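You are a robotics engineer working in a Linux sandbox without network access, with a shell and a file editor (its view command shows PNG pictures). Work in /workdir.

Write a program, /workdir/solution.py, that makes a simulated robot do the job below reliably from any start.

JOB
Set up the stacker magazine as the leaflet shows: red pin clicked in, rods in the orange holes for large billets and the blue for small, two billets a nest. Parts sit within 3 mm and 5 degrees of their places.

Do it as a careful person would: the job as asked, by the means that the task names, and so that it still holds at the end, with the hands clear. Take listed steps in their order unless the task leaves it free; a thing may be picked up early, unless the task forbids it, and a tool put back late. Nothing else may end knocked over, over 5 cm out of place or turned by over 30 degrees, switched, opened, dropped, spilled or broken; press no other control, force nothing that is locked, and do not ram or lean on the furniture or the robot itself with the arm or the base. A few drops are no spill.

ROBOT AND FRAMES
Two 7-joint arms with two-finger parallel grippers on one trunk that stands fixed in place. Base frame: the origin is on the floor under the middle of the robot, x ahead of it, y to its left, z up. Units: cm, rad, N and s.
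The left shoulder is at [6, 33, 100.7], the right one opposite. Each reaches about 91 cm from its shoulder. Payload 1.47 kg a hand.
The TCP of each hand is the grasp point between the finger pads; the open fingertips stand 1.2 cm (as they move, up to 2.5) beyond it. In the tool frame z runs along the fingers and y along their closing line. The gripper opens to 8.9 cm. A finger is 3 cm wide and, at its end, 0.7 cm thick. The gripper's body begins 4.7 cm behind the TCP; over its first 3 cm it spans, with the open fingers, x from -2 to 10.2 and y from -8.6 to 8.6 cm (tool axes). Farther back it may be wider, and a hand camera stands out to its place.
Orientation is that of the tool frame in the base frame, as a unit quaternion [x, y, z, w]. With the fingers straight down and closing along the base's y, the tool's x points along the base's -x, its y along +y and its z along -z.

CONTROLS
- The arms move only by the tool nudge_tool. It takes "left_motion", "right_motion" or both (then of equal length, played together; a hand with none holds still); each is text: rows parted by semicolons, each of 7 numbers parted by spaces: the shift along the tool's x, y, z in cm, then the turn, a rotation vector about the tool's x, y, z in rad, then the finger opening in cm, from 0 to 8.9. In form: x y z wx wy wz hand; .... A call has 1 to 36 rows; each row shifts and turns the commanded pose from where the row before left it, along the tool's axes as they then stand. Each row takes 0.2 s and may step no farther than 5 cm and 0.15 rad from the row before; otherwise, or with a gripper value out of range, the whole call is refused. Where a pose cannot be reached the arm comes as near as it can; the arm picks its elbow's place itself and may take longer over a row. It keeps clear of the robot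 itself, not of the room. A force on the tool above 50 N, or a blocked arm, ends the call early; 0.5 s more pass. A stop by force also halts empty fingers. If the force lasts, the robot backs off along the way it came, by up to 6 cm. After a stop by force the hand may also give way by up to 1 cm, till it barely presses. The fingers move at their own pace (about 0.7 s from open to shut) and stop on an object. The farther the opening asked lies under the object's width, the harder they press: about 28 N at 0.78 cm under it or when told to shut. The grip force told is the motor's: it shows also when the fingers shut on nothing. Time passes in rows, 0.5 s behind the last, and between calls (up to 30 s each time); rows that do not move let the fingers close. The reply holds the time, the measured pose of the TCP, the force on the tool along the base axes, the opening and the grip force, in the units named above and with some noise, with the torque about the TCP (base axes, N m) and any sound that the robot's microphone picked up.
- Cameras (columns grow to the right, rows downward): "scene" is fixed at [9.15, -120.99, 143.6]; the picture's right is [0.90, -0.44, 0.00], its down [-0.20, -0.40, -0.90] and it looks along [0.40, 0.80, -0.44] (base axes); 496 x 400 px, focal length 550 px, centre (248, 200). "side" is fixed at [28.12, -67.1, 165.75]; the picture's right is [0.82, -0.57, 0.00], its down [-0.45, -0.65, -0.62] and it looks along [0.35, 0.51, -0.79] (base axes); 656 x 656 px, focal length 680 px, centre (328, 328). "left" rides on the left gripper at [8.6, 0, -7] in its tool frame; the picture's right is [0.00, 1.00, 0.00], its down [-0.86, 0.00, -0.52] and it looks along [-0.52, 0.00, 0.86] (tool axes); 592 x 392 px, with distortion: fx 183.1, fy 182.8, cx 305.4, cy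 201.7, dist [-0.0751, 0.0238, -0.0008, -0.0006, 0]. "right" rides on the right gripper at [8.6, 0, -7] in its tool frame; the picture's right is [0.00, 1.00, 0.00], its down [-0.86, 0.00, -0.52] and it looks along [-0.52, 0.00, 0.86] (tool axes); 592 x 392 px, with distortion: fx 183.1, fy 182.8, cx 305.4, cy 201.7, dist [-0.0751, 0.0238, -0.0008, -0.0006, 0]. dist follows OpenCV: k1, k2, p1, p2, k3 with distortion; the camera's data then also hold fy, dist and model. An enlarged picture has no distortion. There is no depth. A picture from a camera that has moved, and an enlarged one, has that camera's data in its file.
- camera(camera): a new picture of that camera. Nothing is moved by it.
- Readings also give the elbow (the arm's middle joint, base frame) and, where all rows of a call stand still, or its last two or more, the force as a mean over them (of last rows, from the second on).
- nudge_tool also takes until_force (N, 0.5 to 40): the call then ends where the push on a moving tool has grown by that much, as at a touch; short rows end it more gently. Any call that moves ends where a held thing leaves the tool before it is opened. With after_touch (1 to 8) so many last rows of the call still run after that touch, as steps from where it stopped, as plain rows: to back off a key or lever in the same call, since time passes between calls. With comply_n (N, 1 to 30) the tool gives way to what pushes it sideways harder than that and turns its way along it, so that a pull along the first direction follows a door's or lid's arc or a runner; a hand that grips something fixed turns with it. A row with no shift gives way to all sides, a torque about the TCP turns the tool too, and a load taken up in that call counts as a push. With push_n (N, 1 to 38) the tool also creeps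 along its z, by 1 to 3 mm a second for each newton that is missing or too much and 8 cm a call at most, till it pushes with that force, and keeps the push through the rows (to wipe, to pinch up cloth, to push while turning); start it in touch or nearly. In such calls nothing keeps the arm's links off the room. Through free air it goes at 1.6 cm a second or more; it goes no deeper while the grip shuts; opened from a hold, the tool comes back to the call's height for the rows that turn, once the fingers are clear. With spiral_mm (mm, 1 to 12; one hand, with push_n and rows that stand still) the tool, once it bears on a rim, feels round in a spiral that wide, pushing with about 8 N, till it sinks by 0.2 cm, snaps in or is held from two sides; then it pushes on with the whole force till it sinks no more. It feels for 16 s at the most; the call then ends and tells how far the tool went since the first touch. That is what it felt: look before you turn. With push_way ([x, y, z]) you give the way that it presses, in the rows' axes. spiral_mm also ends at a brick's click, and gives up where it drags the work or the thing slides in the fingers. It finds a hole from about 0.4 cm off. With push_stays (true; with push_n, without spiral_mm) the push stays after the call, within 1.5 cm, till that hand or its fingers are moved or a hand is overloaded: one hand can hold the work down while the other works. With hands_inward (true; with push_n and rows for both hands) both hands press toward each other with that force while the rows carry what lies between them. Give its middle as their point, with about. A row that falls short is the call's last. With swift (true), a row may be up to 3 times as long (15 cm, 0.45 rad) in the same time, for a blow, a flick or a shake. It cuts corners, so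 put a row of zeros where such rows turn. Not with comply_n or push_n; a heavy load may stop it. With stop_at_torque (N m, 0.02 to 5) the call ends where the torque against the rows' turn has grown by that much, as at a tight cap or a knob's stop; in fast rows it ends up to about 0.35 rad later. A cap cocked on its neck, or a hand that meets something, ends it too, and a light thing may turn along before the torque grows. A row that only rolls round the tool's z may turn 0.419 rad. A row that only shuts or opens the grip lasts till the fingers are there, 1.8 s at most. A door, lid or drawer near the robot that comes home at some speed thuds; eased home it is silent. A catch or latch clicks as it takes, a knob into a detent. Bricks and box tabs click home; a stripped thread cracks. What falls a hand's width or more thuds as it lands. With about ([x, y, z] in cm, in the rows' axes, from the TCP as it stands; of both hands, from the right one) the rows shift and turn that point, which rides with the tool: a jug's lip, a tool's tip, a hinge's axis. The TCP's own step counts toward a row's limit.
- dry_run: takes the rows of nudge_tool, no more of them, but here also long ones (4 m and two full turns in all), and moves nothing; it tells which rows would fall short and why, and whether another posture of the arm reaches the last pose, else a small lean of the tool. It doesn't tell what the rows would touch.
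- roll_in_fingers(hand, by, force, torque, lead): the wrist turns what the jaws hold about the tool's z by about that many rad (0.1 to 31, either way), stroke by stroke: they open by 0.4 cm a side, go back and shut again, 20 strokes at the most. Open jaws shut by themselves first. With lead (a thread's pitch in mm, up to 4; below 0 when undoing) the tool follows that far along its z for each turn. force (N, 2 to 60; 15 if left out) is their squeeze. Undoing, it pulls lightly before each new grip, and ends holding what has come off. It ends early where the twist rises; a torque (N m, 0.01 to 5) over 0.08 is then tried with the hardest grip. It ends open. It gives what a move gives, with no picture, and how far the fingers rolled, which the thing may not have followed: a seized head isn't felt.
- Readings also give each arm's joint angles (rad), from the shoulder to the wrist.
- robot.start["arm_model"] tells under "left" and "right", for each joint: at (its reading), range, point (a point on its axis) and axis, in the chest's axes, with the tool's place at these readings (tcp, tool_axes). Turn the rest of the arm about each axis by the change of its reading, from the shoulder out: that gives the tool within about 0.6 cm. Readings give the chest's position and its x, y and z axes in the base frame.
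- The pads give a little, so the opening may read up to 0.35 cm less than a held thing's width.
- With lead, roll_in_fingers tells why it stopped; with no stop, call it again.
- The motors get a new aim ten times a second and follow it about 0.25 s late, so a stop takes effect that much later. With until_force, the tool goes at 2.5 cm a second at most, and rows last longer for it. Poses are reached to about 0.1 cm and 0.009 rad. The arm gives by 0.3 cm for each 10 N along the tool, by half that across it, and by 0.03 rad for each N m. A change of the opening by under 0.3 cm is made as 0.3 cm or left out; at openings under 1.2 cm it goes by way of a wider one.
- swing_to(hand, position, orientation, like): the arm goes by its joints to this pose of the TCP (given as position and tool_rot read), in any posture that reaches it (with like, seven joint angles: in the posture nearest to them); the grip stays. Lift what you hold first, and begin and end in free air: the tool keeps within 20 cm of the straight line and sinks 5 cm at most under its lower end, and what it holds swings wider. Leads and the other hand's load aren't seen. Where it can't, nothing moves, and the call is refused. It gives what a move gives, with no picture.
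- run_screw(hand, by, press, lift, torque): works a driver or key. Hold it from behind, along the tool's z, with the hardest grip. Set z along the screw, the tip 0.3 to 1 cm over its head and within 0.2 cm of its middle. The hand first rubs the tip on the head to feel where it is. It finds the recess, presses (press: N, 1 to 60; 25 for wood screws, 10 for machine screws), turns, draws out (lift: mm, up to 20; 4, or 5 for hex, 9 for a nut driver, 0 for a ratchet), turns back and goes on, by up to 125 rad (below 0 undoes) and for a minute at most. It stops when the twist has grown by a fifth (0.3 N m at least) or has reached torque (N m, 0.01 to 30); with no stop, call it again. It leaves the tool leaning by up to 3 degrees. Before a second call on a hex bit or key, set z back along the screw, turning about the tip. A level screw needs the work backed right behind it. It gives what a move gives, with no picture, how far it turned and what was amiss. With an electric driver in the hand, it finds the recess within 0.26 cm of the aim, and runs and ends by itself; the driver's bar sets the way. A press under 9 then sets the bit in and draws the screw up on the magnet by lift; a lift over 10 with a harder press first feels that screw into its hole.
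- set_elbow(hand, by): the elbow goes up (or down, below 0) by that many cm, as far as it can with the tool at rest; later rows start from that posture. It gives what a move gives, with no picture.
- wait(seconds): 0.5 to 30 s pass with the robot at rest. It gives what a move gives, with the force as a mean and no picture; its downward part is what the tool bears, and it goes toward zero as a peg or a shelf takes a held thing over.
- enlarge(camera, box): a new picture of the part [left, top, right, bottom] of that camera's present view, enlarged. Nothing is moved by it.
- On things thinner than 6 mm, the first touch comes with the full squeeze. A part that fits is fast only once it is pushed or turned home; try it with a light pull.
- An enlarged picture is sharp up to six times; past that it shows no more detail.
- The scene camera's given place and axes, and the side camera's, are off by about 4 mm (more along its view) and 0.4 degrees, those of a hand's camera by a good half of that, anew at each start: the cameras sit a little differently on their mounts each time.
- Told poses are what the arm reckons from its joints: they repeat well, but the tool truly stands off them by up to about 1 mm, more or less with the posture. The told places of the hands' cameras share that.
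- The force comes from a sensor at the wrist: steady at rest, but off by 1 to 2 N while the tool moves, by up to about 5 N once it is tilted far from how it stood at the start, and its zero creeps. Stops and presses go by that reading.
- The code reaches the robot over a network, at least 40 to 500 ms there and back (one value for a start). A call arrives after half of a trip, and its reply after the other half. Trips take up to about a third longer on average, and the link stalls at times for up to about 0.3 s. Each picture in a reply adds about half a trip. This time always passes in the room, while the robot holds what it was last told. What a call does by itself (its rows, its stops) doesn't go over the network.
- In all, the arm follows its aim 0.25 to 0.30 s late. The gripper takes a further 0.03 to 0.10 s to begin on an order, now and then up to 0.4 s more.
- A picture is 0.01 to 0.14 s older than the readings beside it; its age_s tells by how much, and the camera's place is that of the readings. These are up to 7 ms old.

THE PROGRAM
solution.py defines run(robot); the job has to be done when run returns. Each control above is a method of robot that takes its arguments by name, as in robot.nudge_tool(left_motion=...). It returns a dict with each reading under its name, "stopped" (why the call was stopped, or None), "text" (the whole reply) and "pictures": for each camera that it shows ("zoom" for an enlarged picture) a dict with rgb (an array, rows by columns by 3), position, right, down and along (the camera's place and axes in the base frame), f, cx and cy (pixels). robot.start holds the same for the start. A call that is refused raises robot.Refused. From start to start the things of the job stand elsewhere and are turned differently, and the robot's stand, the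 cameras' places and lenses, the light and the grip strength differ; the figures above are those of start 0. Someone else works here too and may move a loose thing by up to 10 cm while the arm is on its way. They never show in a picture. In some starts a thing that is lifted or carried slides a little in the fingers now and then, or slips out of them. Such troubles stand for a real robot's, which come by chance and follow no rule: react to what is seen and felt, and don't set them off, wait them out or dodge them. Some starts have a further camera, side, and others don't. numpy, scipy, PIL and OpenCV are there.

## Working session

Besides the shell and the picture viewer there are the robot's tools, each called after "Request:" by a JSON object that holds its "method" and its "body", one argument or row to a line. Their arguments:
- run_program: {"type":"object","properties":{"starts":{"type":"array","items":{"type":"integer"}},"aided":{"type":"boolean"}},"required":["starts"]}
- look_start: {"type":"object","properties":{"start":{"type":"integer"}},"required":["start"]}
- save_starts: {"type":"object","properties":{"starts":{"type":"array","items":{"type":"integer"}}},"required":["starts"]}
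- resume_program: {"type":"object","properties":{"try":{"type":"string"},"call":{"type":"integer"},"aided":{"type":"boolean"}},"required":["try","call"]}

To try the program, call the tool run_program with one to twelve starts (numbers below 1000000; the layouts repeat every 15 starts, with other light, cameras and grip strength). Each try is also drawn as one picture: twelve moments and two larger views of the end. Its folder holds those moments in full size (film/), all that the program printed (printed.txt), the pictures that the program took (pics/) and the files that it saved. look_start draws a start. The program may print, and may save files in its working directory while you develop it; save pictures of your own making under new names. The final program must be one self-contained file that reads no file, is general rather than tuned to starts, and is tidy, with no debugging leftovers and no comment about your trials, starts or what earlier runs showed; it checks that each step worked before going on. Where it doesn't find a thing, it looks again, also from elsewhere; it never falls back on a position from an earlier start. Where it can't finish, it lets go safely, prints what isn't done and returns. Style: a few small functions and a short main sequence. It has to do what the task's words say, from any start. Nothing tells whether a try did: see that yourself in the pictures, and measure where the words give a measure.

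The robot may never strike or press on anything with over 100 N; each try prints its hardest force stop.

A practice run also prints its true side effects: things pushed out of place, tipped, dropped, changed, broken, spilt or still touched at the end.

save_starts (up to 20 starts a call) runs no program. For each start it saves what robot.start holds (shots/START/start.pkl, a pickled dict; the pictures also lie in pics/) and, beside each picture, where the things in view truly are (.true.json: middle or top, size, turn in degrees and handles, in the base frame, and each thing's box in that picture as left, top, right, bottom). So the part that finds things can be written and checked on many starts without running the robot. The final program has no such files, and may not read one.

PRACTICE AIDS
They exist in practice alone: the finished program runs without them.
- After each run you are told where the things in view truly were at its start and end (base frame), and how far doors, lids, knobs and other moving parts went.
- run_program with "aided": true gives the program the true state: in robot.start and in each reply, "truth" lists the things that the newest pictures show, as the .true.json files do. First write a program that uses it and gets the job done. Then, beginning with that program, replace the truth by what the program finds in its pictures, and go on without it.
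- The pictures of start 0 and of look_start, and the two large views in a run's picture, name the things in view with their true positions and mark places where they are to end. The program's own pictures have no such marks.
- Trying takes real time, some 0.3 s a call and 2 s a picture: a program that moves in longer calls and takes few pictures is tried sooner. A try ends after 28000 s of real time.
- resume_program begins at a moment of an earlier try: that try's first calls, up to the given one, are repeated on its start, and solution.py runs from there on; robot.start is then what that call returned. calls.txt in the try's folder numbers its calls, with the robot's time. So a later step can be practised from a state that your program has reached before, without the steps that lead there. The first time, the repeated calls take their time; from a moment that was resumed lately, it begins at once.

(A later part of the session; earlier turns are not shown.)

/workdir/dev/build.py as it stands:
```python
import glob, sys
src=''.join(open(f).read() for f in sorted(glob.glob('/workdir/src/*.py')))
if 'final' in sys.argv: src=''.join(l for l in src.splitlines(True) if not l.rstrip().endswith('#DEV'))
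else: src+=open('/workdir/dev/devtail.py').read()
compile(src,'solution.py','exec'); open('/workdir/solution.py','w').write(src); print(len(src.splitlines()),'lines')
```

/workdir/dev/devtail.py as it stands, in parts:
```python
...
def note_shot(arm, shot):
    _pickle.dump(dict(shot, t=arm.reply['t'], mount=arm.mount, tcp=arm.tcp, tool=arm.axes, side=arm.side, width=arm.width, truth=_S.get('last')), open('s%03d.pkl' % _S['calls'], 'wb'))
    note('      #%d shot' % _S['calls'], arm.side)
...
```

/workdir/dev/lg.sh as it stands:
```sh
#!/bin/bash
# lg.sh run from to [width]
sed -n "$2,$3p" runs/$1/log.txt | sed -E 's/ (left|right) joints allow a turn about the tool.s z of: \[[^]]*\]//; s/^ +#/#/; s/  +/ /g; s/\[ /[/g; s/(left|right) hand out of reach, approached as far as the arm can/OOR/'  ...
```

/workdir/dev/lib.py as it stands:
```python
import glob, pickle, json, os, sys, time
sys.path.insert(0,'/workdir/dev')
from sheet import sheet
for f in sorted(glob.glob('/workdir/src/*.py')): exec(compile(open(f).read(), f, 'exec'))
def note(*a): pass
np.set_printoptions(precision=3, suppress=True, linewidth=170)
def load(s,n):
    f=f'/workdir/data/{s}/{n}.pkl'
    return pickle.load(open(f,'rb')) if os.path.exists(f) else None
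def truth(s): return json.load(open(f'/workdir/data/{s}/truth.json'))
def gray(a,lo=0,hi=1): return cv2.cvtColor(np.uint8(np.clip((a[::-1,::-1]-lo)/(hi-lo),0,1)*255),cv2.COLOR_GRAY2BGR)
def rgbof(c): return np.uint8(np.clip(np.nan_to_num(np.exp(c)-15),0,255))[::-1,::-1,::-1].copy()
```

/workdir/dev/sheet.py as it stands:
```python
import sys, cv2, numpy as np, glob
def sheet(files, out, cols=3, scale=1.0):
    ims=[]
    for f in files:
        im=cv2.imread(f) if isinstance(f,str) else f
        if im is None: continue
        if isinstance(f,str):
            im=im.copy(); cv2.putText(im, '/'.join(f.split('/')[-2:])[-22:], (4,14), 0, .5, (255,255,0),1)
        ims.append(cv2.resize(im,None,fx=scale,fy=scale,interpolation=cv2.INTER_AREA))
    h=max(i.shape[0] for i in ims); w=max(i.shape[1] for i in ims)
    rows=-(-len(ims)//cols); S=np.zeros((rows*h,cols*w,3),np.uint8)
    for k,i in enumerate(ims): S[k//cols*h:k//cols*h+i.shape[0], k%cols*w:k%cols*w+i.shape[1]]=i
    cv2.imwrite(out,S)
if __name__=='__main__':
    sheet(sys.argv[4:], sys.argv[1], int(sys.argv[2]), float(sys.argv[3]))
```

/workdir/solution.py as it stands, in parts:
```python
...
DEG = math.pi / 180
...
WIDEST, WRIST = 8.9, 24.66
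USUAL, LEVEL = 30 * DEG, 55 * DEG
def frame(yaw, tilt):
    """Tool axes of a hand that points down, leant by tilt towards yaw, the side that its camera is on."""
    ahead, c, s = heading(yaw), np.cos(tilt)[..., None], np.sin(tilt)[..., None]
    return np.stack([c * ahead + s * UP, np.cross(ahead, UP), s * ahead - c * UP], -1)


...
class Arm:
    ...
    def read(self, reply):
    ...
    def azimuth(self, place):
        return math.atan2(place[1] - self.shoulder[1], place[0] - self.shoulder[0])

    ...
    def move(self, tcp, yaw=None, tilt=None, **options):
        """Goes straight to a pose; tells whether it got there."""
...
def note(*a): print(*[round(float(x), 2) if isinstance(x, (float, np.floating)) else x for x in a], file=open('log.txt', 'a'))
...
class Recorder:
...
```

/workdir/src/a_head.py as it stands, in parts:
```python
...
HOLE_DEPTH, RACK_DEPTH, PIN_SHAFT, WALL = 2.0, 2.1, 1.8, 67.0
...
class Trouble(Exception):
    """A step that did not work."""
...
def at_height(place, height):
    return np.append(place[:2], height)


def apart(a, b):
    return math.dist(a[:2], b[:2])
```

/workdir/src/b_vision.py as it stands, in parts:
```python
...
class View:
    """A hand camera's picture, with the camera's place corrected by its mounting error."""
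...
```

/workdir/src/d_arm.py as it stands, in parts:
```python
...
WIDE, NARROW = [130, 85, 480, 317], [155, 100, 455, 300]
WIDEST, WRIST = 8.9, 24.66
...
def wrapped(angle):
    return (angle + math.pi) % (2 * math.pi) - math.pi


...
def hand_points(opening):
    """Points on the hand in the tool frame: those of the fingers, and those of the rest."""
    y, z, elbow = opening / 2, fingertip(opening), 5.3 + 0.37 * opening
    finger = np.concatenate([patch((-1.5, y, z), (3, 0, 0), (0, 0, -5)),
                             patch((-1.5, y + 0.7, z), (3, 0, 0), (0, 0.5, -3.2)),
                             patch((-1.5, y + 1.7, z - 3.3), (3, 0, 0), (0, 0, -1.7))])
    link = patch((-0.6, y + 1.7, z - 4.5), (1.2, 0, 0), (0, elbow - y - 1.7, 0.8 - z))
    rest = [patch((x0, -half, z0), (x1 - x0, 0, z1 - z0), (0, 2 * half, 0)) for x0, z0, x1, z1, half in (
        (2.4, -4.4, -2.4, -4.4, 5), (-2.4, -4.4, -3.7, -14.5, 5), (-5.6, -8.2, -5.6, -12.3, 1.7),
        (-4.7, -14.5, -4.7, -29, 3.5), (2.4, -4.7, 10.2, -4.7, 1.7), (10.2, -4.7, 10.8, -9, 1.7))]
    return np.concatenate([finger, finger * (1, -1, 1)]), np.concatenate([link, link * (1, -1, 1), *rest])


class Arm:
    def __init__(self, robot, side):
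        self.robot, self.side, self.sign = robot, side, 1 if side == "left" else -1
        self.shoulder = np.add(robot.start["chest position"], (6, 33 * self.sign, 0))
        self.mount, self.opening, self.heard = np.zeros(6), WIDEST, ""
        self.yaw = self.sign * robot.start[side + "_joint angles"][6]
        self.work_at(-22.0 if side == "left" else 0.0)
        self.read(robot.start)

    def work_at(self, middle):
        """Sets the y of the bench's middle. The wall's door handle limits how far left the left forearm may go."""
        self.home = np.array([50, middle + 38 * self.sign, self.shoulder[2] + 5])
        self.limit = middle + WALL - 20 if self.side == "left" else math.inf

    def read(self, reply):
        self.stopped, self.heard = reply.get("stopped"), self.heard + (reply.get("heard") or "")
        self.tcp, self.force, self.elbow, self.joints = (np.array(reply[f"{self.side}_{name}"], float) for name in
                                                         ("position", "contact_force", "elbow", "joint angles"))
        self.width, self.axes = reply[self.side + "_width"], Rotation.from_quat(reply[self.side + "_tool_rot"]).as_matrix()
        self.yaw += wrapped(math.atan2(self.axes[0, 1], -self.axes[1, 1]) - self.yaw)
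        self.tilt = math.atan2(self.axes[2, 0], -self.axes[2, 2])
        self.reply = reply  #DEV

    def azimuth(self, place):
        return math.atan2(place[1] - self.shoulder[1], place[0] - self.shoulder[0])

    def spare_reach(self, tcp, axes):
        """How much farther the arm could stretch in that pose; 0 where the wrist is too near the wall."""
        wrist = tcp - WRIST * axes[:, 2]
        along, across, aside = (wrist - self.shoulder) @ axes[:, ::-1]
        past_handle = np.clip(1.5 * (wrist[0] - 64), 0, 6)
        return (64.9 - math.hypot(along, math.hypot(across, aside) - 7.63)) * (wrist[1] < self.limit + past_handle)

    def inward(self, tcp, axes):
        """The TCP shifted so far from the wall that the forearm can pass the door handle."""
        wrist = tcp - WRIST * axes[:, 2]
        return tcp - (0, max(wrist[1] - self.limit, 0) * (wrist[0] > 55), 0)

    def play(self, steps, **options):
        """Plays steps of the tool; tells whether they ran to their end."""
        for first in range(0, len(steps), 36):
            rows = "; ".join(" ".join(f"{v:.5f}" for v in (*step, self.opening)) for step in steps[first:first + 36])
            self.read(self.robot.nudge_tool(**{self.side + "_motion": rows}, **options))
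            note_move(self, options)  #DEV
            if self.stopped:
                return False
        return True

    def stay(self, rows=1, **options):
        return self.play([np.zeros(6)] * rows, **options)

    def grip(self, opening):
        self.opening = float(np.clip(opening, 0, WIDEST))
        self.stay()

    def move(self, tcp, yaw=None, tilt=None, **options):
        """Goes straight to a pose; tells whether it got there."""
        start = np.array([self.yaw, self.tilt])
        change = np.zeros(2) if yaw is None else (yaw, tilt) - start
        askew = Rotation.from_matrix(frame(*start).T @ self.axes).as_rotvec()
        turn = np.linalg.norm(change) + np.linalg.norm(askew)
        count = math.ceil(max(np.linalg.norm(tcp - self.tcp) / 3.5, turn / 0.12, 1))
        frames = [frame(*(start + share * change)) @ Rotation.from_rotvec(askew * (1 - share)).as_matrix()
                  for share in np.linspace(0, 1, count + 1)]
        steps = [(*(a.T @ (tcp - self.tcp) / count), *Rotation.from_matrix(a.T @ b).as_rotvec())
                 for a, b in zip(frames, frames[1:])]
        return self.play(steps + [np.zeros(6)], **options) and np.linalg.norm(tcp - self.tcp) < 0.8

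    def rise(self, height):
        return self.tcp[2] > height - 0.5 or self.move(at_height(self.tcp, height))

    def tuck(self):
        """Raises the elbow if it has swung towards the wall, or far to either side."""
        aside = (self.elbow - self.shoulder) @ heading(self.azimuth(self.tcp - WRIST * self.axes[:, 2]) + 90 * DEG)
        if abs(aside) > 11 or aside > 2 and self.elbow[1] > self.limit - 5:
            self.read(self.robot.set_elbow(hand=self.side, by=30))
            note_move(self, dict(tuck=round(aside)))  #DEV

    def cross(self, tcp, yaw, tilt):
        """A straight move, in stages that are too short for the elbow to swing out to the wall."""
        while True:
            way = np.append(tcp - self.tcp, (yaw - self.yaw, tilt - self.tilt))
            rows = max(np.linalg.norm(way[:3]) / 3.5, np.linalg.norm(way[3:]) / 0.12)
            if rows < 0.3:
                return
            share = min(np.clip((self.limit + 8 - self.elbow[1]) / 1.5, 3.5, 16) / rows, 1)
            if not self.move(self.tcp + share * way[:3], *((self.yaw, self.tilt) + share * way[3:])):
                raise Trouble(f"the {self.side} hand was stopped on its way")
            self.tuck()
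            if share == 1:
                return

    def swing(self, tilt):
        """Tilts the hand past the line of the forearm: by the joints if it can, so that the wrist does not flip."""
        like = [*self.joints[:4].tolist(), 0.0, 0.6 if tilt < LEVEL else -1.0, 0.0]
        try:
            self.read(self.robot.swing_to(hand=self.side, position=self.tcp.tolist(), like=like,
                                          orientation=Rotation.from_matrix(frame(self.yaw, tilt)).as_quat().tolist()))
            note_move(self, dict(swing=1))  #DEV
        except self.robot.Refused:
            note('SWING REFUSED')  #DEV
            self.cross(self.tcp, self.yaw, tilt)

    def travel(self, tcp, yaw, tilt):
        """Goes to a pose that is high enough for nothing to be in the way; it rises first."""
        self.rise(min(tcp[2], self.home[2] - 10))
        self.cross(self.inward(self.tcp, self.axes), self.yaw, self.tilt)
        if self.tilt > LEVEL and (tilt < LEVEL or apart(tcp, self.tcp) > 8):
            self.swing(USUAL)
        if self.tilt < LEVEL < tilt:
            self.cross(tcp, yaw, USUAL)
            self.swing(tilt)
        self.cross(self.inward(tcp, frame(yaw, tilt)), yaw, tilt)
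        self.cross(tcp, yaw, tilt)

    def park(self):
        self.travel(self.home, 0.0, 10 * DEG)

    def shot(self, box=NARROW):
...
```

```bash
cd /workdir
python -c "
import pickle,numpy as np
s=pickle.load(open('shots/0/start.pkl','rb'))
print(s['arm_model']['right'])
"
python dev/build.py; cat >> solution.py <<'E'

def run(robot):
    robot = Recorder(robot)
    L, R = Arm(robot, "left"), Arm(robot, "right")
    def sw(arm, tcp, yaw, tilt, d=0.0):
        tcp=np.array(tcp,float); yaw*=DEG; tilt*=DEG
        axes=frame(yaw,tilt); az=arm.azimuth(tcp-WRIST*axes[:,2])
        like=[-arm.sign*az+d, arm.joints[1], -d, arm.joints[3], 0, 0.6 if tilt<LEVEL else -1, arm.sign*(yaw-az)]
        t0=arm.reply['t']; r0=_time.time()
        try:
            arm.read(robot.swing_to(hand=arm.side, position=tcp.tolist(), orientation=Rotation.from_matrix(axes).as_quat().tolist(), like=[float(v) for v in like]))
            note('swing', arm.side, tcp, 'err', arm.tcp-tcp, 'y%.0f t%.0f'%(arm.yaw/DEG,arm.tilt/DEG), 'like', np.array(like), 'q', arm.joints, 'E', arm.elbow, 'dt %.1f real %.1f'%(arm.reply['t']-t0,_time.time()-r0), arm.stopped)
        except robot.Refused as e: note('REFUSED', tcp, e)
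    def nd(arm, d):
        arm.move(arm.tcp+d); note('   nudge', d, arm.joints, 'E', arm.elbow)
    note(L.tcp, L.joints, L.elbow, R.tcp, R.joints, R.elbow)
    sw(R,(45,-50,108),0,10); note(R.reply['text'])
    sw(L,(45,15,108),0,10)
    sw(L,(62,-4,106),0,30,0.4)
    sw(L,(70,14,100),-10,30,0.4); nd(L,np.array([0,0,-10])); nd(L,np.array([0,0,10]))
    sw(L,(76,14,100),-10,30,0.4); nd(L,np.array([0,0,-10])); nd(L,np.array([0,0,10]))
    sw(L,(72,-12,100),-40,30,0.4); nd(L,np.array([0,0,-10])); nd(L,np.array([0,0,10]))
    sw(L,(63,14,100),-10,50,0.4); nd(L,np.array([0,0,-10])); nd(L,np.array([0,0,10]))
    sw(L,(54,10,100),-60,20,0.0); nd(L,np.array([0,0,-10])); nd(L,np.array([0,0,10]))
    sw(L,(32,22,110),0,0,-0.3)
    sw(R,(60,-20,100),20,-15)
    sw(R,(53,10,92),0,15)
    sw(R,(64,-14,95),20,30)
    sw(R,(64,-14,95),20,75); nd(R,np.array([0,0,-8])); nd(R,np.array([0,0,8]))
    sw(R,(70,-40,100),0,30)
    sw(R,(70,-40,100),150,20)
    sw(R,(70,-40,100),-150,20)
    sw(R,(45,-50,108),0,10)
E
```

```text
{'at': [1.0177, -0.48956, -0.37123, 2.12599, -0.17261, 1.47829, -2.4398], 'range': [[-3.05433, 3.05433], [-2.02458, 2.05949], [-3.05433, 3.05433], [-0.05236, 3.15905], [-3.05433, 3.05433], [-1.65806, 3.10669], [-3.05433, 3.05433]], 'point': [[6.0, -33.0, 0.0], [6.0, -33.0, 0.0], [-1.24, -44.73, 25.86], [2.65, -42.05, 28.16], [30.07, -20.56, 32.59], [30.07, -20.56, 32.59], [35.87, -15.65, 22.88]], 'axis': [[0.0, 0.0, 1.0], [-0.8509, 0.5253, 0.0], [-0.2471, -0.4002, 0.8825], [-0.6247, 0.762, 0.1706], [0.7597, 0.6436, -0.0927], [-0.6465, 0.763, -0.0004], [0.0, -0.0005, -1.0]], 'slides': [False, False, False, False, False, False, False], 'tcp': [35.87, -15.66, 7.9], 'tool_axes': [[-1.0, -0.0011, 0.0], [-0.0011, 1.0, -0.0005], [0.0, -0.0005, -1.0]]}
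1051 lines
```

Request:
{"method": "run_program", "body": {
  "starts": [38],
  "aided": true
}}

```text
start 38: the program ran to its end; ended at 54 s after 29 calls; force stops 0; side effects: staff door leaf is still touched; picture: runs/015_start38/film.png
truly, at the start (base frame, cm): guide rod middle [63.1, 18.6, 78.9], turned -90.0 degrees; guide rod middle [63.1, 14.0, 78.9], turned -90.0 degrees; guide rod middle [63.1, 9.4, 78.9], turned -90.0 degrees; guide rod middle [67.7, 18.6, 78.9], turned -90.0 degrees; guide rod middle [67.7, 14.0, 78.9], turned -90.0 degrees; guide rod middle [67.7, 9.4, 78.9], turned -90.0 degrees; guide rod middle [72.3, 18.6, 78.9], turned -90.0 degrees; guide rod middle [72.3, 14.0, 78.9], turned -90.0 degrees; guide rod middle [72.3, 9.4, 78.9], turned -90.0 degrees; guide rod middle [76.9, 18.6, 78.9], turned -90.0 degrees; guide rod middle [76.9, 14.0, 78.9], turned -90.0 degrees; guide rod middle [76.9, 9.4, 78.9], turned -90.0 degrees; large billet middle [75.1, -53.4, 76.0], turned 14.0 degrees; small billet middle [65.8, -61.5, 76.0], turned -157.0 degrees; large billet middle [91.2, -44.9, 76.0], turned -176.0 degrees; large billet middle [61.2, -49.5, 76.0], turned 27.0 degrees
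truly, at the end (base frame, cm): guide rod middle [63.1, 18.6, 78.9], turned -90.0 degrees; guide rod middle [63.1, 14.0, 78.9], turned -90.0 degrees; guide rod middle [63.1, 9.4, 78.9], turned -90.0 degrees; guide rod middle [67.7, 18.6, 78.9], turned -90.0 degrees; guide rod middle [67.7, 14.0, 78.9], turned -90.0 degrees; guide rod middle [67.7, 9.4, 78.9], turned -90.0 degrees; guide rod middle [72.3, 18.6, 78.9], turned -90.0 degrees; guide rod middle [72.3, 14.0, 78.9], turned -90.0 degrees; guide rod middle [72.3, 9.4, 78.9], turned -90.0 degrees; guide rod middle [76.9, 18.6, 78.9], turned -90.0 degrees; guide rod middle [76.9, 14.0, 78.9], turned -90.0 degrees; guide rod middle [76.9, 9.4, 78.9], turned -90.0 degrees; large billet middle [75.1, -53.4, 76.0], turned 14.0 degrees; small billet middle [65.8, -61.5, 76.0], turned -157.0 degrees; large billet middle [91.2, -44.9, 76.0], turned -176.0 degrees; large billet middle [61.2, -49.5, 76.0], turned 27.0 degrees
```

```bash
cd /workdir; dev/lg.sh 015_start38 1 100 230 | grep -v '^#' | grep -v "^left_\|^right_\|^chest"; grep -n "leant\|press" runs/015_start38/log.txt | cut -c1-300
```

```text
[43.97 14.46 105.23] [0.71 -0.2 -0.23 2. -0.04 1.33 -2.65] [6.21 34.41 130.4 ] [43.49 -30.35 104.87] [1.09 -0.56 -0.8 2.14 -0.39 1.42 -2.7 ] [3.68 -45.7 127.51]
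swing right [45. -50. 108.] err [0.01 0.05 0.03] y360 t10 like [-0.46 -0.56 -0. 2.14 0. 0.6 -0.46] q [-0.27 -0.32 -0.15 2.08 0.02 1.22 -0.42] E [1.8 -32.61 130.2 ] dt 3.4 real 2.7 None
t: 3.4
swing left [45. 15. 108.] err [-0.04 -0.01 0.02] y-360 t10 like [0.48 -0.2 -0. 2. 0. 0.6 0.48] q [0.33 -0.3 0.12 2.07 -0.04 1.22 0.46] E [2.29 33.59 130.2 ] dt 7.6 real 3.8 None
swing left [62. -4. 106.] err [-0.02 0.13 0.02] y-360 t30 like [1.1 -0.3 -0.4 2.07 0. 0.6 0.7 ] q [0.74 0.35 -0.09 1.49 -0.36 0.91 0.83] E [17.4 23.29 126.39] dt 2.3 real 2.4 None
swing left [70. 14. 100.] err [0.01 -0.06 0.08] y-370 t30 like [0.71 0.35 -0.4 1.49 0. 0.6 0.14] q [0.48 0.32 -0.2 1.74 -0. 0.56 0.13] E [18.99 27.4 126.9 ] dt 2.4 real 1.9 None
 nudge [0 0 -10] [0.47 0.45 -0.18 1.86 0. 0.32 0.14] E [22. 25.99 124.79]
 nudge [0 0 10] [0.47 0.32 -0.19 1.75 -0.01 0.56 0.14] E [19. 27.61 126.89]
swing left [76. 14. 100.] err [0. -0.02 -0.03] y-370 t30 like [0.68 0.32 -0.4 1.75 0. 0.6 0.11] q [0.4 0.52 -0.16 1.45 0.05 0.66 0.08] E [23.9 26.39 123.49] dt 1.1 real 1.0 None
 nudge [0 0 -10] [0.39 0.63 -0.15 1.58 0.05 0.42 0.08] E [26.11 25.5 121.39]
 nudge [0 0 10] [0.39 0.52 -0.15 1.45 0.04 0.66 0.08] E [23.92 26.5 123.49]
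swing left [72. -12. 100.] err [-0.09 -0.04 -0.07] y-400 t30 like [0.98 0.52 -0.4 1.45 0. 0.6 -0.12] q [0.56 0.88 0.06 0.85 0.01 0.89 -0.12] E [27.9 18.99 115.29] dt 1.5 real 1.9 None
 nudge [0 0 -10] [0.55 0.92 0.07 1.06 0.01 0.63 -0.13] E [28.4 18.89 114.21]
 nudge [0 0 10] [0.55 0.88 0.07 0.85 0.01 0.89 -0.12] E [27.9 19.08 115.3 ]
swing left [63. 14. 100.] err [-0.02 0. 0.02] y-370 t50 like [0.79 0.88 -0.4 0.85 0. 0.6 0.21] q [-0.24 0.09 0.47 2.17 -1.29 0.07 1.29] E [13.59 32.38 129.5 ] dt 2.5 real 2.1 None
 nudge [0 0 -10] [-0.2 0.31 0.48 2.07 -2.14 0.18 2.09] E [19.7 33.4 127.11]
 nudge [0 0 10] [-0.19 0.09 0.42 2.17 -1.28 0.07 1.28] E [13.5 32.29 129.5 ]
swing left [54. 10. 100.] err [0. -0.07 -0.04] y-420 t20 like [0.34 0.09 -0. 2.17 0. 0.6 -0.7 ] q [0.06 -0. 0.31 2.05 0.29 0.84 -0.84] E [10.8 31.1 130.01] dt 3.2 real 2.2 None
 nudge [0 0 -10] [0.08 0.13 0.32 2.19 0.32 0.57 -0.91] E [14.61 30.68 129.1 ]
 nudge [0 0 10] [0.07 -0.01 0.31 2.04 0.29 0.85 -0.84] E [10.72 31.1 129.99]
swing left [32. 22. 110.] err [0.23 -0.19 -0.06] y-361 t1 like [0.1 -0.01 0.3 2.04 0. 0.6 0.4 ] q [0.37 -0.65 0.02 2.24 0.01 1.55 0.38] E [-6.79 37.89 127.11] dt 2.3 real 2.2 stopped (left hand): the arm was blocked (forearm on so
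swing right [60. -20. 100.] err [-0.03 0.04 -0.05] y380 t-15 like [0.25 -0.32 -0. 2.08 0. 0.6 -0.1 ] q [0.27 0.54 -0.03 1.19 -0.01 1.68 -0.11] E [24.81 -27.99 123.18] dt 36.5 real 2.5 None
swing right [53. 10. 92.] err [0.03 0.01 -0.04] y360 t15 like [0.81 0.54 -0. 1.19 0. 0.6 0.81] q [0.57 0.49 0.27 1.59 -0.4 0.93 1.02] E [20.49 -21.89 124.2 ] dt 2.1 real 2.3 None
swing right [64. -14. 95.] err [-0.02 -0.01 0.01] y380 t30 like [0.31 0.49 -0. 1.59 0. 0.6 -0.04] q [0.75 0.21 -0.44 2.06 0.27 0.38 -0.23] E [15.51 -27.2 128.31] dt 2.2 real 2.5 None
swing right [64. -14. 95.] err [0. -0.01 -0.03] y380 t75 like [0.3 0.21 -0. 2.06 0. -1. -0.05] q [0.49 0.48 -0.23 2.38 -0.11 -1.02 0.14] E [22.5 -25.59 124.39] dt 2.3 real 3.2 None
 nudge [0 0 -8] [0.47 0.74 -0.2 2.29 -0.07 -1.2 0.14] E [27.51 -23.29 118.8 ]
 nudge [0 0 8] [0.5 0.48 -0.24 2.38 -0.11 -1.02 0.14] E [22.4 -25.53 124.31]
swing right [70. -40. 100.] err [0. -0.01 0.03] y360 t30 like [-0.13 0.48 -0. 2.38 0. 0.6 -0.13] q [-0.22 0.24 0.1 1.85 0.08 0.54 -0.18] E [17.8 -35. 127.91] dt 2.6 real 3.1 None
REFUSED [70. -40. 100.] it found no way there; nothing moved
REFUSED [70. -40. 100.] it found no way there; nothing moved
swing right [45. -50. 108.] err [-0.01 -0.09 0.01] y360 t10 like [-0.46 0.24 -0. 1.85 0. 0.6 -0.46] q [-0.28 -0.32 -0.14 2.08 0.03 1.21 -0.43] E [1.79 -32.6 130.19] dt 1.6 real 1.6 None
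56:      #25 t49 r [ 64.02 -14.04  94.98] y380 t75 w8.88/8.9 F [-0. -0. -0.]  E-26 q5 -0.1 q6 -1.0 q7 0.1 right joints allow a turn about the tool's z of: [5.236, -5.236] the left forearm leant on something, up to 4 N
```

View /workdir/runs/015_start38/film.png

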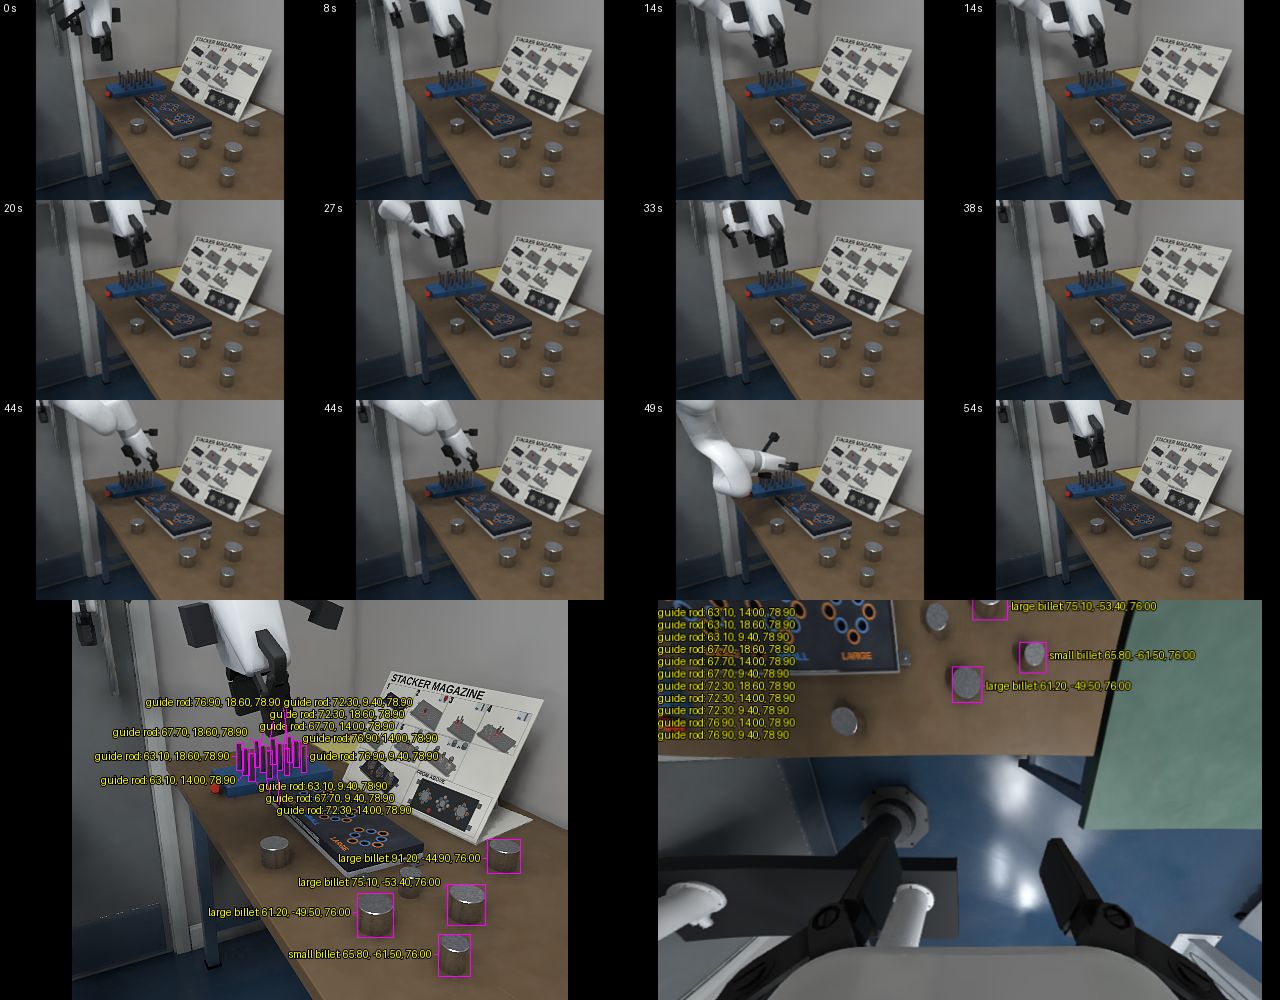

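```bash
cd /workdir; cp -r src src_v1; python - <<'E'
import re
s=open('src/d_arm.py').read()
a=s.index('class Arm:')
head=s[:a]
head=head.replace("(-4.7, -14.5, -4.7, -29, 3.5), (2.4, -4.7, 10.2, -4.7, 1.7), (10.2, -4.7, 10.8, -9, 1.7))]","(-4.7, -14.5, -4.7, -29, 3.5), (2.4, -4.7, 10.2, -4.7, 1.7), (10.2, -4.7, 10.8, -9, 1.7))]")
new='''class Arm:
    def __init__(self, robot, side):
        self.robot, self.side, self.sign = robot, side, 1 if side == "left" else -1
        self.model = {name: np.array(values) for name, values in robot.start["arm_model"][side].items()}
        self.chest = np.array(robot.start["chest position"]), np.transpose(robot.start["chest axes"])
        self.shoulder = self.links(self.model["at"])[0][1]
        self.mount, self.opening, self.heard = np.zeros(6), WIDEST, ""
        self.keep_from(self.shoulder[1] + 15)
        self.read(robot.start)

    def keep_from(self, wall):
        """Sets the y of the wall on the left, and a resting place that is clear of it and of the other arm."""
        self.wall = wall if self.side == "left" else math.inf
        self.home = np.array([34, min(self.shoulder[1], self.wall - 23), self.shoulder[2] + 7])

    def read(self, reply):
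        self.stopped, self.heard = reply.get("stopped"), self.heard + (reply.get("heard") or "")
        self.tcp, self.force, self.joints = (np.array(reply[f"{self.side}_{name}"], float)
                                             for name in ("position", "contact_force", "joint angles"))
        self.width, self.axes = reply[self.side + "_width"], Rotation.from_quat(reply[self.side + "_tool_rot"]).as_matrix()
        self.reply = reply  #DEV

    def azimuth(self, place):
        return math.atan2(place[1] - self.shoulder[1], place[0] - self.shoulder[0])

    def spare_reach(self, tcp, axes):
        """How much farther the arm could stretch in that pose; 0 where the wrist is too near the wall's door handle."""
        wrist = tcp - WRIST * axes[:, 2]
        along, across, aside = (wrist - self.shoulder) @ axes[:, ::-1]
        clear = wrist[1] < self.wall - np.interp(wrist[0], (64, 68), (20, 14))
        return (64.9 - math.hypot(along, math.hypot(across, aside) - 7.63)) * clear

    def links(self, joints):
        """At some joint angles: a point on each joint followed by the TCP, and the tool's axes."""
        (shift, turn), points = self.chest, []
        rotations = Rotation.from_rotvec(self.model["axis"] * (joints - self.model["at"])[:, None]).as_matrix()
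        for point, rotation in zip(self.model["point"], rotations):
            points.append(turn @ point + shift)
            turn = turn @ rotation
            shift = points[-1] - turn @ point
        return points + [turn @ self.model["tcp"] + shift], turn @ self.model["tool_axes"].T

    def posture(self, tcp, axes, guess):
        """Joint angles for a pose: the arm as untwisted as may be, and its bulging forearm clear of the wall."""
        def misfit(joints):
            points, seen = self.links(joints)
            elbow = points[3][1] - self.wall + np.interp(points[3][0], (8, 20), (16, 21))
            return [*(points[7] - tcp), *(30 * (seen - axes).ravel()), 0.15 * joints[2], 0.1 * joints[4], 0.08 * max(elbow, 0)]

        limits = self.model["range"].T * 0.97
        return least_squares(misfit, np.clip(guess, *limits), bounds=limits).x

    def play(self, steps, **options):
        """Plays steps of the tool; tells whether they ran to their end."""
        rows = "; ".join(" ".join(f"{v:.5f}" for v in (*step, self.opening)) for step in steps)
        self.read(self.robot.nudge_tool(**{self.side + "_motion": rows}, **options))
        note_move(self, options)  #DEV
        return not self.stopped

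    def stay(self, rows=1, **options):
        return self.play([np.zeros(6)] * rows, **options)

    def grip(self, opening):
        self.opening = float(np.clip(opening, 0, WIDEST))
        self.stay()

    def move(self, tcp, axes=None, **options):
        """Goes a short way straight to a pose; tells whether it got there."""
        turn = np.zeros(3) if axes is None else Rotation.from_matrix(self.axes.T @ axes).as_rotvec()
        count = math.ceil(max(np.linalg.norm(tcp - self.tcp) / 3.5, np.linalg.norm(turn) / 0.12, 1))
        step = self.axes.T @ (tcp - self.tcp) / count
        steps = [(*Rotation.from_rotvec(-turn * n / count).apply(step), *turn / count) for n in range(count)]
        return self.play(steps + [np.zeros(6)], **options) and np.linalg.norm(tcp - self.tcp) < 0.8

    def rise(self, height):
        return self.tcp[2] > height - 0.5 or self.move(at_height(self.tcp, height))

    def swing(self, tcp, axes, joints):
        """Goes by the joints to a posture, in stages where the hand would sag or stray from the straight line."""
        middle, chord = (self.joints + joints) / 2, (self.tcp + tcp) / 2
        points, between = self.links(middle)
        if apart(points[7], chord) > 3 or points[7][2] < min(self.tcp[2], tcp[2]) - 0.5:
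            self.swing(chord, between, self.posture(chord, between, middle))
            return self.swing(tcp, axes, joints)
        self.read(self.robot.swing_to(hand=self.side, position=tcp.tolist(), like=joints.tolist(),
                                      orientation=Rotation.from_matrix(axes).as_quat().tolist()))
        note_move(self, dict(swing=round(float(np.abs(joints - self.joints).max()), 2)))  #DEV
        if self.stopped:
            raise Trouble(f"the {self.side} hand was stopped on its way")

    def travel(self, tcp, yaw, tilt):
        """Goes to a pose that is high enough for nothing to be in the way; it rises first."""
        axes = frame(yaw, tilt)
        if np.linalg.norm(tcp - self.tcp) + 20 * np.linalg.norm(axes - self.axes) > 3:
            self.rise(min(tcp[2], self.home[2] - 13))
            azimuth = self.azimuth(tcp - WRIST * axes[:, 2])
            guess = [-self.sign * azimuth, 0.3, 0, 1.8, 0, 1.3 - 1.6 * tilt, self.sign * wrapped(yaw - azimuth)]
            self.swing(tcp, axes, self.posture(tcp, axes, guess))

    def park(self):
        self.travel(self.home, 0.0, 0.0)

    def shot(self, box=NARROW):
        shot = self.robot.enlarge(camera=self.side, box=box)["pictures"]["zoom"]
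        note_shot(self, shot)  #DEV
        return shot

    def look(self, box=NARROW):
        return View(self.shot(box), self.mount)

'''
open('src/d_arm.py','w').write(head+new)
E
cat > dev/t10.py <<'E'
from lib import *
def note_move(arm,o): pass
st=pickle.load(open('shots/0/start.pkl','rb'))
class Rb:
    start=st; log=[]
    def swing_to(self,hand,position,like,orientation):
        a=A[hand]; q0=a.joints; q1=np.array(like)
        P=[a.links(q0+(q1-q0)*s) for s in np.linspace(0,1,11)]
        err=np.linalg.norm(P[-1][0][7]-position)
        low=min(p[0][7][2] for p in P)-min(P[0][0][7][2],position[2])
        print('    ->',np.array(position).round(1),'q',q1.round(2),'E',P[-1][0][3].round(1),'maxEy %.1f err %.2f sag %.1f'%(max(p[0][3][1] for p in P),err,low))
        return {hand+'_position':position,hand+'_contact_force':[0,0,0],hand+'_joint angles':like,hand+'_width':8.9,hand+'_tool_rot':orientation}
rb=Rb(); A={s:Arm(rb,s) for s in ('left','right')}
for a in A.values(): a.rise=lambda h:0; a.keep_from(-18.6+WALL); print(a.shoulder,a.home)
L,R=A['left'],A['right']
def go(a,p,y,t):
    t0=time.time(); print(a.side,p,y,t,'spare %.1f'%a.spare_reach(np.array(p,float),frame(y*DEG,t*DEG))); a.travel(np.array(p,float),y*DEG,t*DEG)
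go(L,L.home,0,0); go(L,(62,-4,106),0,30); go(L,(66,21,106),0,30); go(L,(77,18,91),-10,30); go(L,(75,-7,95),-30,30); go(L,(63,18,91),-10,50); go(L,(72,-30,95),-45,50); go(L,(63,-6,92),-110,25);go(L,(63,-6,92),-35,45);go(L,(63,-6,92),40,25); go(L,(54,10,91),-170,20); go(L,(64,-13,91),-40,75); go(L,(72,30,91),45,20); go(L,L.home,0,0)
go(R,R.home,0,0); go(R,(54,10,91),0,15);go(R,(59,-12,91),0,-15); go(R,(64,-13,91),30,75); go(R,(90,-45,91),0,50); go(R,R.home,0,0)
E
time python dev/t10.py
```

```text
[  5.993  32.988 100.7  ] [ 34.   25.4 107.7]
[  5.967 -33.012 100.7  ] [ 34.    -33.012 107.7  ]
left [ 34.   25.4 107.7] 0 0 spare 26.7
    -> [ 34.   25.4 107.7] q [ 0.02 -0.65  0.17  2.29  0.1   1.5   0.15] E [ -7.7  32.4 127.1] maxEy 38.3 err 0.00 sag 0.0Traceback (most recent call last):
  File "/workdir/dev/t10.py", line 18, in <module>
    go(L,L.home,0,0); go(L,(62,-4,106),0,30); go(L,(66,21,106),0,30); go(L,(77,18,91),-10,30); go(L,(75,-7,95),-30,30); go(L,(63,18,91),-10,50); go(L,(72,-30,95),-45,50); go(L,(63,-6,92),-110,25);go(L,(63,-6,92),-35,45);go(L,(63,-6,92),40,25); go(L,(54,10,91),-170,20); go(L,(64,-13,91),-40,75); go(L,(72,30,91),45,20); go(L,L.home,0,0)
    ~~^^^^^^^^^^^^^^
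  File "/workdir/dev/t10.py", line 17, in go
    t0=time.time(); print(a.side,p,y,t,'spare %.1f'%a.spare_reach(np.array(p,float),frame(y*DEG,t*DEG))); a.travel(np.array(p,float),y*DEG,t*DEG)
                                                                                                          ~~~~~~~~^^^^^^^^^^^^^^^^^^^^^^^^^^^^^^^
  File "/workdir/src/d_arm.py", line 140, in travel
    self.swing(tcp, axes, self.posture(tcp, axes, guess))
    ~~~~~~~~~~^^^^^^^^^^^^^^^^^^^^^^^^^^^^^^^^^^^^^^^^^^^
  File "/workdir/src/d_arm.py", line 129, in swing
    note_move(self, dict(swing=round(float(np.abs(joints - self.joints).max()), 2)))  #DEV
    ^^^^^^^^^
NameError: name 'note_move' is not defined

real	0m0.597s
user	0m0.668s
sys	0m0.046s
```

```bash
cd /workdir; sed -i 's/^def note(\*a): pass/def note(*a): pass\ndef note_move(*a): pass/' dev/lib.py; time python dev/t10.py | cut -c1-150
```

```text
[  5.993  32.988 100.7  ] [ 34.   25.4 107.7]
[  5.967 -33.012 100.7  ] [ 34.    -33.012 107.7  ]
left [ 34.   25.4 107.7] 0 0 spare 26.7
    -> [ 34.   25.4 107.7] q [ 0.02 -0.65  0.17  2.29  0.1   1.5   0.15] E [ -7.7  32.4 127.1] maxEy 38.3 err 0.00 sag 0.0
left (62, -4, 106) 0 30 spare 9.4
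    -> [ 48.   10.7 106.8] q [ 0.48 -0.16  0.07  1.98 -0.16  1.14  0.64] E [  6.2  32.5 130.5] maxEy 34.1 err 0.00 sag -0.0
    -> [ 62.  -4. 106.] q [ 0.73  0.36 -0.07  1.48 -0.37  0.91  0.83] E [ 17.5  23.2 126.3] maxEy 32.5 err 0.00 sag 0.0
left (66, 21, 106) 0 30 spare 16.6
    -> [ 66.  21. 106.] q [ 0.52  0.09 -0.31  1.87 -0.13  0.68  0.3 ] E [ 13.5  30.5 129.4] maxEy 30.5 err 0.00 sag -0.0
left (77, 18, 91) -10 30 spare 10.7
    -> [77. 18. 91.] q [ 0.29  0.61 -0.09  1.57  0.07  0.44 -0.  ] E [ 26.4  27.4 121.7] maxEy 30.5 err 0.00 sag -0.0
left (75, -7, 95) -30 30 spare 2.9
    -> [75. -7. 95.] q [ 0.53  0.87 -0.    1.   -0.    0.74  0.  ] E [ 28.3  20.  115.5] maxEy 27.4 err 0.00 sag 0.0
left (63, 18, 91) -10 50 spare 29.7
    -> [69.   5.5 93. ] q [ 0.37  0.43  0.05  1.91  0.06  0.1  -0.04] E [ 21.8  26.7 125.1] maxEy 26.7 err 0.00 sag 0.0
    -> [63. 18. 91.] q [ 0.44  0.26 -0.1   2.39  0.3  -0.39 -0.15] E [ 17.6  28.1 127.7] maxEy 28.1 err 0.00 sag -0.0
left (72, -30, 95) -45 50 spare -2.7
    -> [67.5 -6.  93. ] q [ 0.57  0.56 -0.    1.84  0.   -0.14  0.03] E [ 22.9  22.3 122.7] maxEy 28.1 err 0.00 sag 0.0
    -> [ 72. -30.  95.] q [ 0.75  1.33  0.03  0.4  -0.    0.52 -0.04] E [ 27.6  12.6 102.5] maxEy 22.3 err 2.52 sag 0.0
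left (63, -6, 92) -110 25 spare 3.8
    -> [ 67.5 -18.   93.5] q [ 0.61  0.94  0.08  0.91  0.17  0.82 -0.75] E [ 27.6  17.2 113.7] maxEy 17.2 err 0.00 sag 0.0
    -> [63. -6. 92.] q [ 0.39  0.8   0.12  1.08  0.37  1.23 -1.56] E [ 28.5  22.9 117.3] maxEy 22.9 err 0.00 sag -0.2
left (63, -6, 92) -35 45 spare 18.5
    -> [63. -6. 92.] q [ 0.46  0.63  0.09  1.39  0.28  0.9  -1.16] E [ 25.   23.  121.3] maxEy 23.0 err 0.00 sag -0.1
    -> [63. -6. 92.] q [ 0.52  0.52  0.07  1.63  0.18  0.58 -0.76] E [ 22.4  23.2 123.5] maxEy 23.2 err 0.00 sag -0.2
    -> [63. -6. 92.] q [ 0.57  0.46  0.03  1.96  0.01 -0.06 -0.02] E [ 20.8  23.2 124.6] maxEy 23.2 err 0.00 sag -0.5
left (63, -6, 92) 40 25 spare 4.1
    -> [63. -6. 92.] q [ 0.67  0.52 -0.06  1.63 -0.15  0.57  0.71] E [ 21.1  21.4 123.5] maxEy 23.2 err 0.00 sag -0.5
    -> [63. -6. 92.] q [ 0.73  0.63 -0.09  1.39 -0.27  0.89  1.12] E [ 22.2  19.  121.4] maxEy 21.4 err 0.00 sag -0.2
    -> [63. -6. 92.] q [ 0.8   0.79 -0.12  1.1  -0.37  1.21  1.54] E [ 23.4  15.8 117.6] maxEy 19.0 err 0.00 sag -0.2
left (54, 10, 91) -170 20 spare 9.6
    -> [58.5  2.  91.5] q [ 0.6   0.64 -0.03  1.27 -0.11  1.36 -0.51] E [ 24.1  20.9 121. ] maxEy 20.9 err 0.00 sag -0.1
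    -> [54. 10. 91.] q [ 0.34  0.5   0.03  1.5   0.17  1.44 -2.64] E [ 23.6  26.5 123.9] maxEy 26.5 err 0.00 sag -0.1
left (64, -13, 91) -40 75 spare 15.5
    -> [55.2  7.1 91. ] q [ 0.42  0.41  0.02  1.65  0.12  1.18 -2.26] E [ 21.1  26.2 125.5] maxEy 26.5 err 0.00 sag -0.1
    -> [56.5  4.2 91. ] q [ 0.49  0.35  0.01  1.79  0.07  0.91 -1.88] E [ 19.1  26.  126.5] maxEy 26.2 err 0.00 sag -0.1
    -> [57.8  1.4 91. ] q [ 0.54  0.32  0.01  1.91  0.02  0.61 -1.52] E [ 18.1  25.7 126.9] maxEy 26.0 err 0.00 sag -0.1
    -> [59.  -1.5 91. ] q [ 0.58  0.33 -0.01  2.   -0.02  0.31 -1.18] E [ 18.   25.1 126.8] maxEy 25.7 err 0.00 sag -0.1
    -> [61.5 -7.2 91. ] q [ 0.63  0.5  -0.    2.04  0.   -0.3  -0.61] E [ 21.   22.1 124. ] maxEy 25.1 err 0.00 sag -0.3
    -> [ 64. -13.  91.] q [ 0.65  0.83  0.01  1.82 -0.06 -0.82  0.03] E [ 26.1  17.8 116.5] maxEy 22.1 err 0.00 sag -0.0
left (72, 30, 91) 45 20 spare 10.3
    -> [68.   8.5 91. ] q [ 0.6   0.42 -0.24  2.05 -0.04 -0.08  0.44] E [ 20.5  24.5 125.3] maxEy 24.5 err 0.00 sag -0.1
    -> [70.  19.2 91. ] q [ 0.41  0.41 -0.2   1.88 -0.2   0.38  0.78] E [ 21.3  27.4 125.6] maxEy 27.4 err 0.00 sag -0.3
    -> [72. 30. 91.] q [ 0.36  0.56 -0.3   1.55 -0.15  0.84  0.99] E [ 25.2  27.5 122.8] maxEy 27.5 err 0.00 sag -0.3
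left [ 34.   25.4 107.7] 0 0 spare 26.7
    -> [ 34.   25.4 107.7] q [ 0.02 -0.65  0.17  2.29  0.1   1.5   0.15] E [ -7.7  32.4 127.1] maxEy 33.3 err 0.00 sag 0.0
right [ 34.    -33.012 107.7  ] 0 0 spare 27.2
    -> [ 34.  -33.  107.7] q [ 0.   -0.68  0.    2.31 -0.    1.51 -0.  ] E [ -8.3 -33.  126.8] maxEy -33.0 err 0.00 sag -0.0
right (54, 10, 91) 0 15 spare 11.0
    -> [ 44.  -11.5  99.4] q [ 0.55 -0.18  0.01  2.18 -0.12  1.07  0.65] E [  5.9 -33.  130.5] maxEy -33.0 err 0.00 sag 0.0
    -> [54. 10. 91.] q [ 0.83  0.51 -0.06  1.58 -0.2   0.88  0.9 ] E [ 18.9 -19.4 123.8] maxEy -19.4 err 0.00 sag 0.0
right (59, -12, 91) 0 -15 spare 7.0
    -> [56.5 -1.  91. ] q [ 0.6   0.51 -0.02  1.51 -0.06  1.16  0.64] E [ 21.6 -22.4 123.7] maxEy -19.4 err 0.00 sag -0.2
    -> [ 59. -12.  91.] q [0.33 0.6  0.02 1.34 0.08 1.45 0.33] E [ 25.7 -26.2 121.9] maxEy -22.4 err 0.00 sag -0.2
right (64, -13, 91) 30 75 spare 28.4
    -> [ 60.2 -12.2  91. ] q [ 0.4   0.32 -0.02  1.83 -0.09  0.85  0.39] E [ 19.2 -27.5 126.8] maxEy -26.2 err 0.00 sag -0.4
    -> [ 61.5 -12.5  91. ] q [ 0.42  0.21 -0.07  2.18 -0.23  0.22  0.37] E [ 16.3 -28.8 128.3] maxEy -27.5 err 0.00 sag -0.4
    -> [ 62.1 -12.6  91. ] q [ 0.34  0.23  0.01  2.3   0.   -0.1   0.05] E [ 17.  -29.1 128.1] maxEy -28.8 err 0.00 sag -0.1
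    -> [ 62.8 -12.8  91. ] q [ 0.2   0.31  0.08  2.36 -0.24 -0.44  0.14] E [ 19.5 -29.9 127.1] maxEy -29.1 err 0.00 sag -0.1
    -> [ 64. -13.  91.] q [ 0.17  0.61  0.02  2.3  -0.37 -1.09  0.08] E [ 26.8 -29.4 121.6] maxEy -29.4 err 0.00 sag -0.0
right (90, -45, 91) 0 50 spare 3.7
    -> [ 77. -29.  91.] q [-0.02  0.64  0.04  1.97 -0.14 -0.55 -0.09] E [ 27.6 -33.2 121.1] maxEy -29.4 err 0.00 sag -0.4
    -> [ 90. -45.  91.] q [-0.23  1.02  0.15  1.07  0.16  0.19 -0.35] E [ 33.1 -38.6 111.6] maxEy -33.2 err 0.00 sag -0.4
right [ 34.    -33.012 107.7  ] 0 0 spare 27.2
    -> [ 76.  -42.   95.2] q [-0.23  0.46  0.11  1.74  0.23  0.31 -0.44] E [ 23.4 -36.5 124.6] maxEy -36.5 err 0.00 sag 0.0
    -> [ 62.  -39.   99.4] q [-0.14  0.03  0.    2.09  0.19  0.62 -0.36] E [ 12.  -33.8 129.8] maxEy -33.8 err 0.00 sag 0.0
    -> [ 34.  -33.  107.7] q [ 0.   -0.68  0.    2.31 -0.    1.51 -0.  ] E [ -8.3 -33.  126.8] maxEy -32.6 err 0.00 sag 0.0
real	0m1.030s
user	0m0.997s
sys	0m0.087s
```

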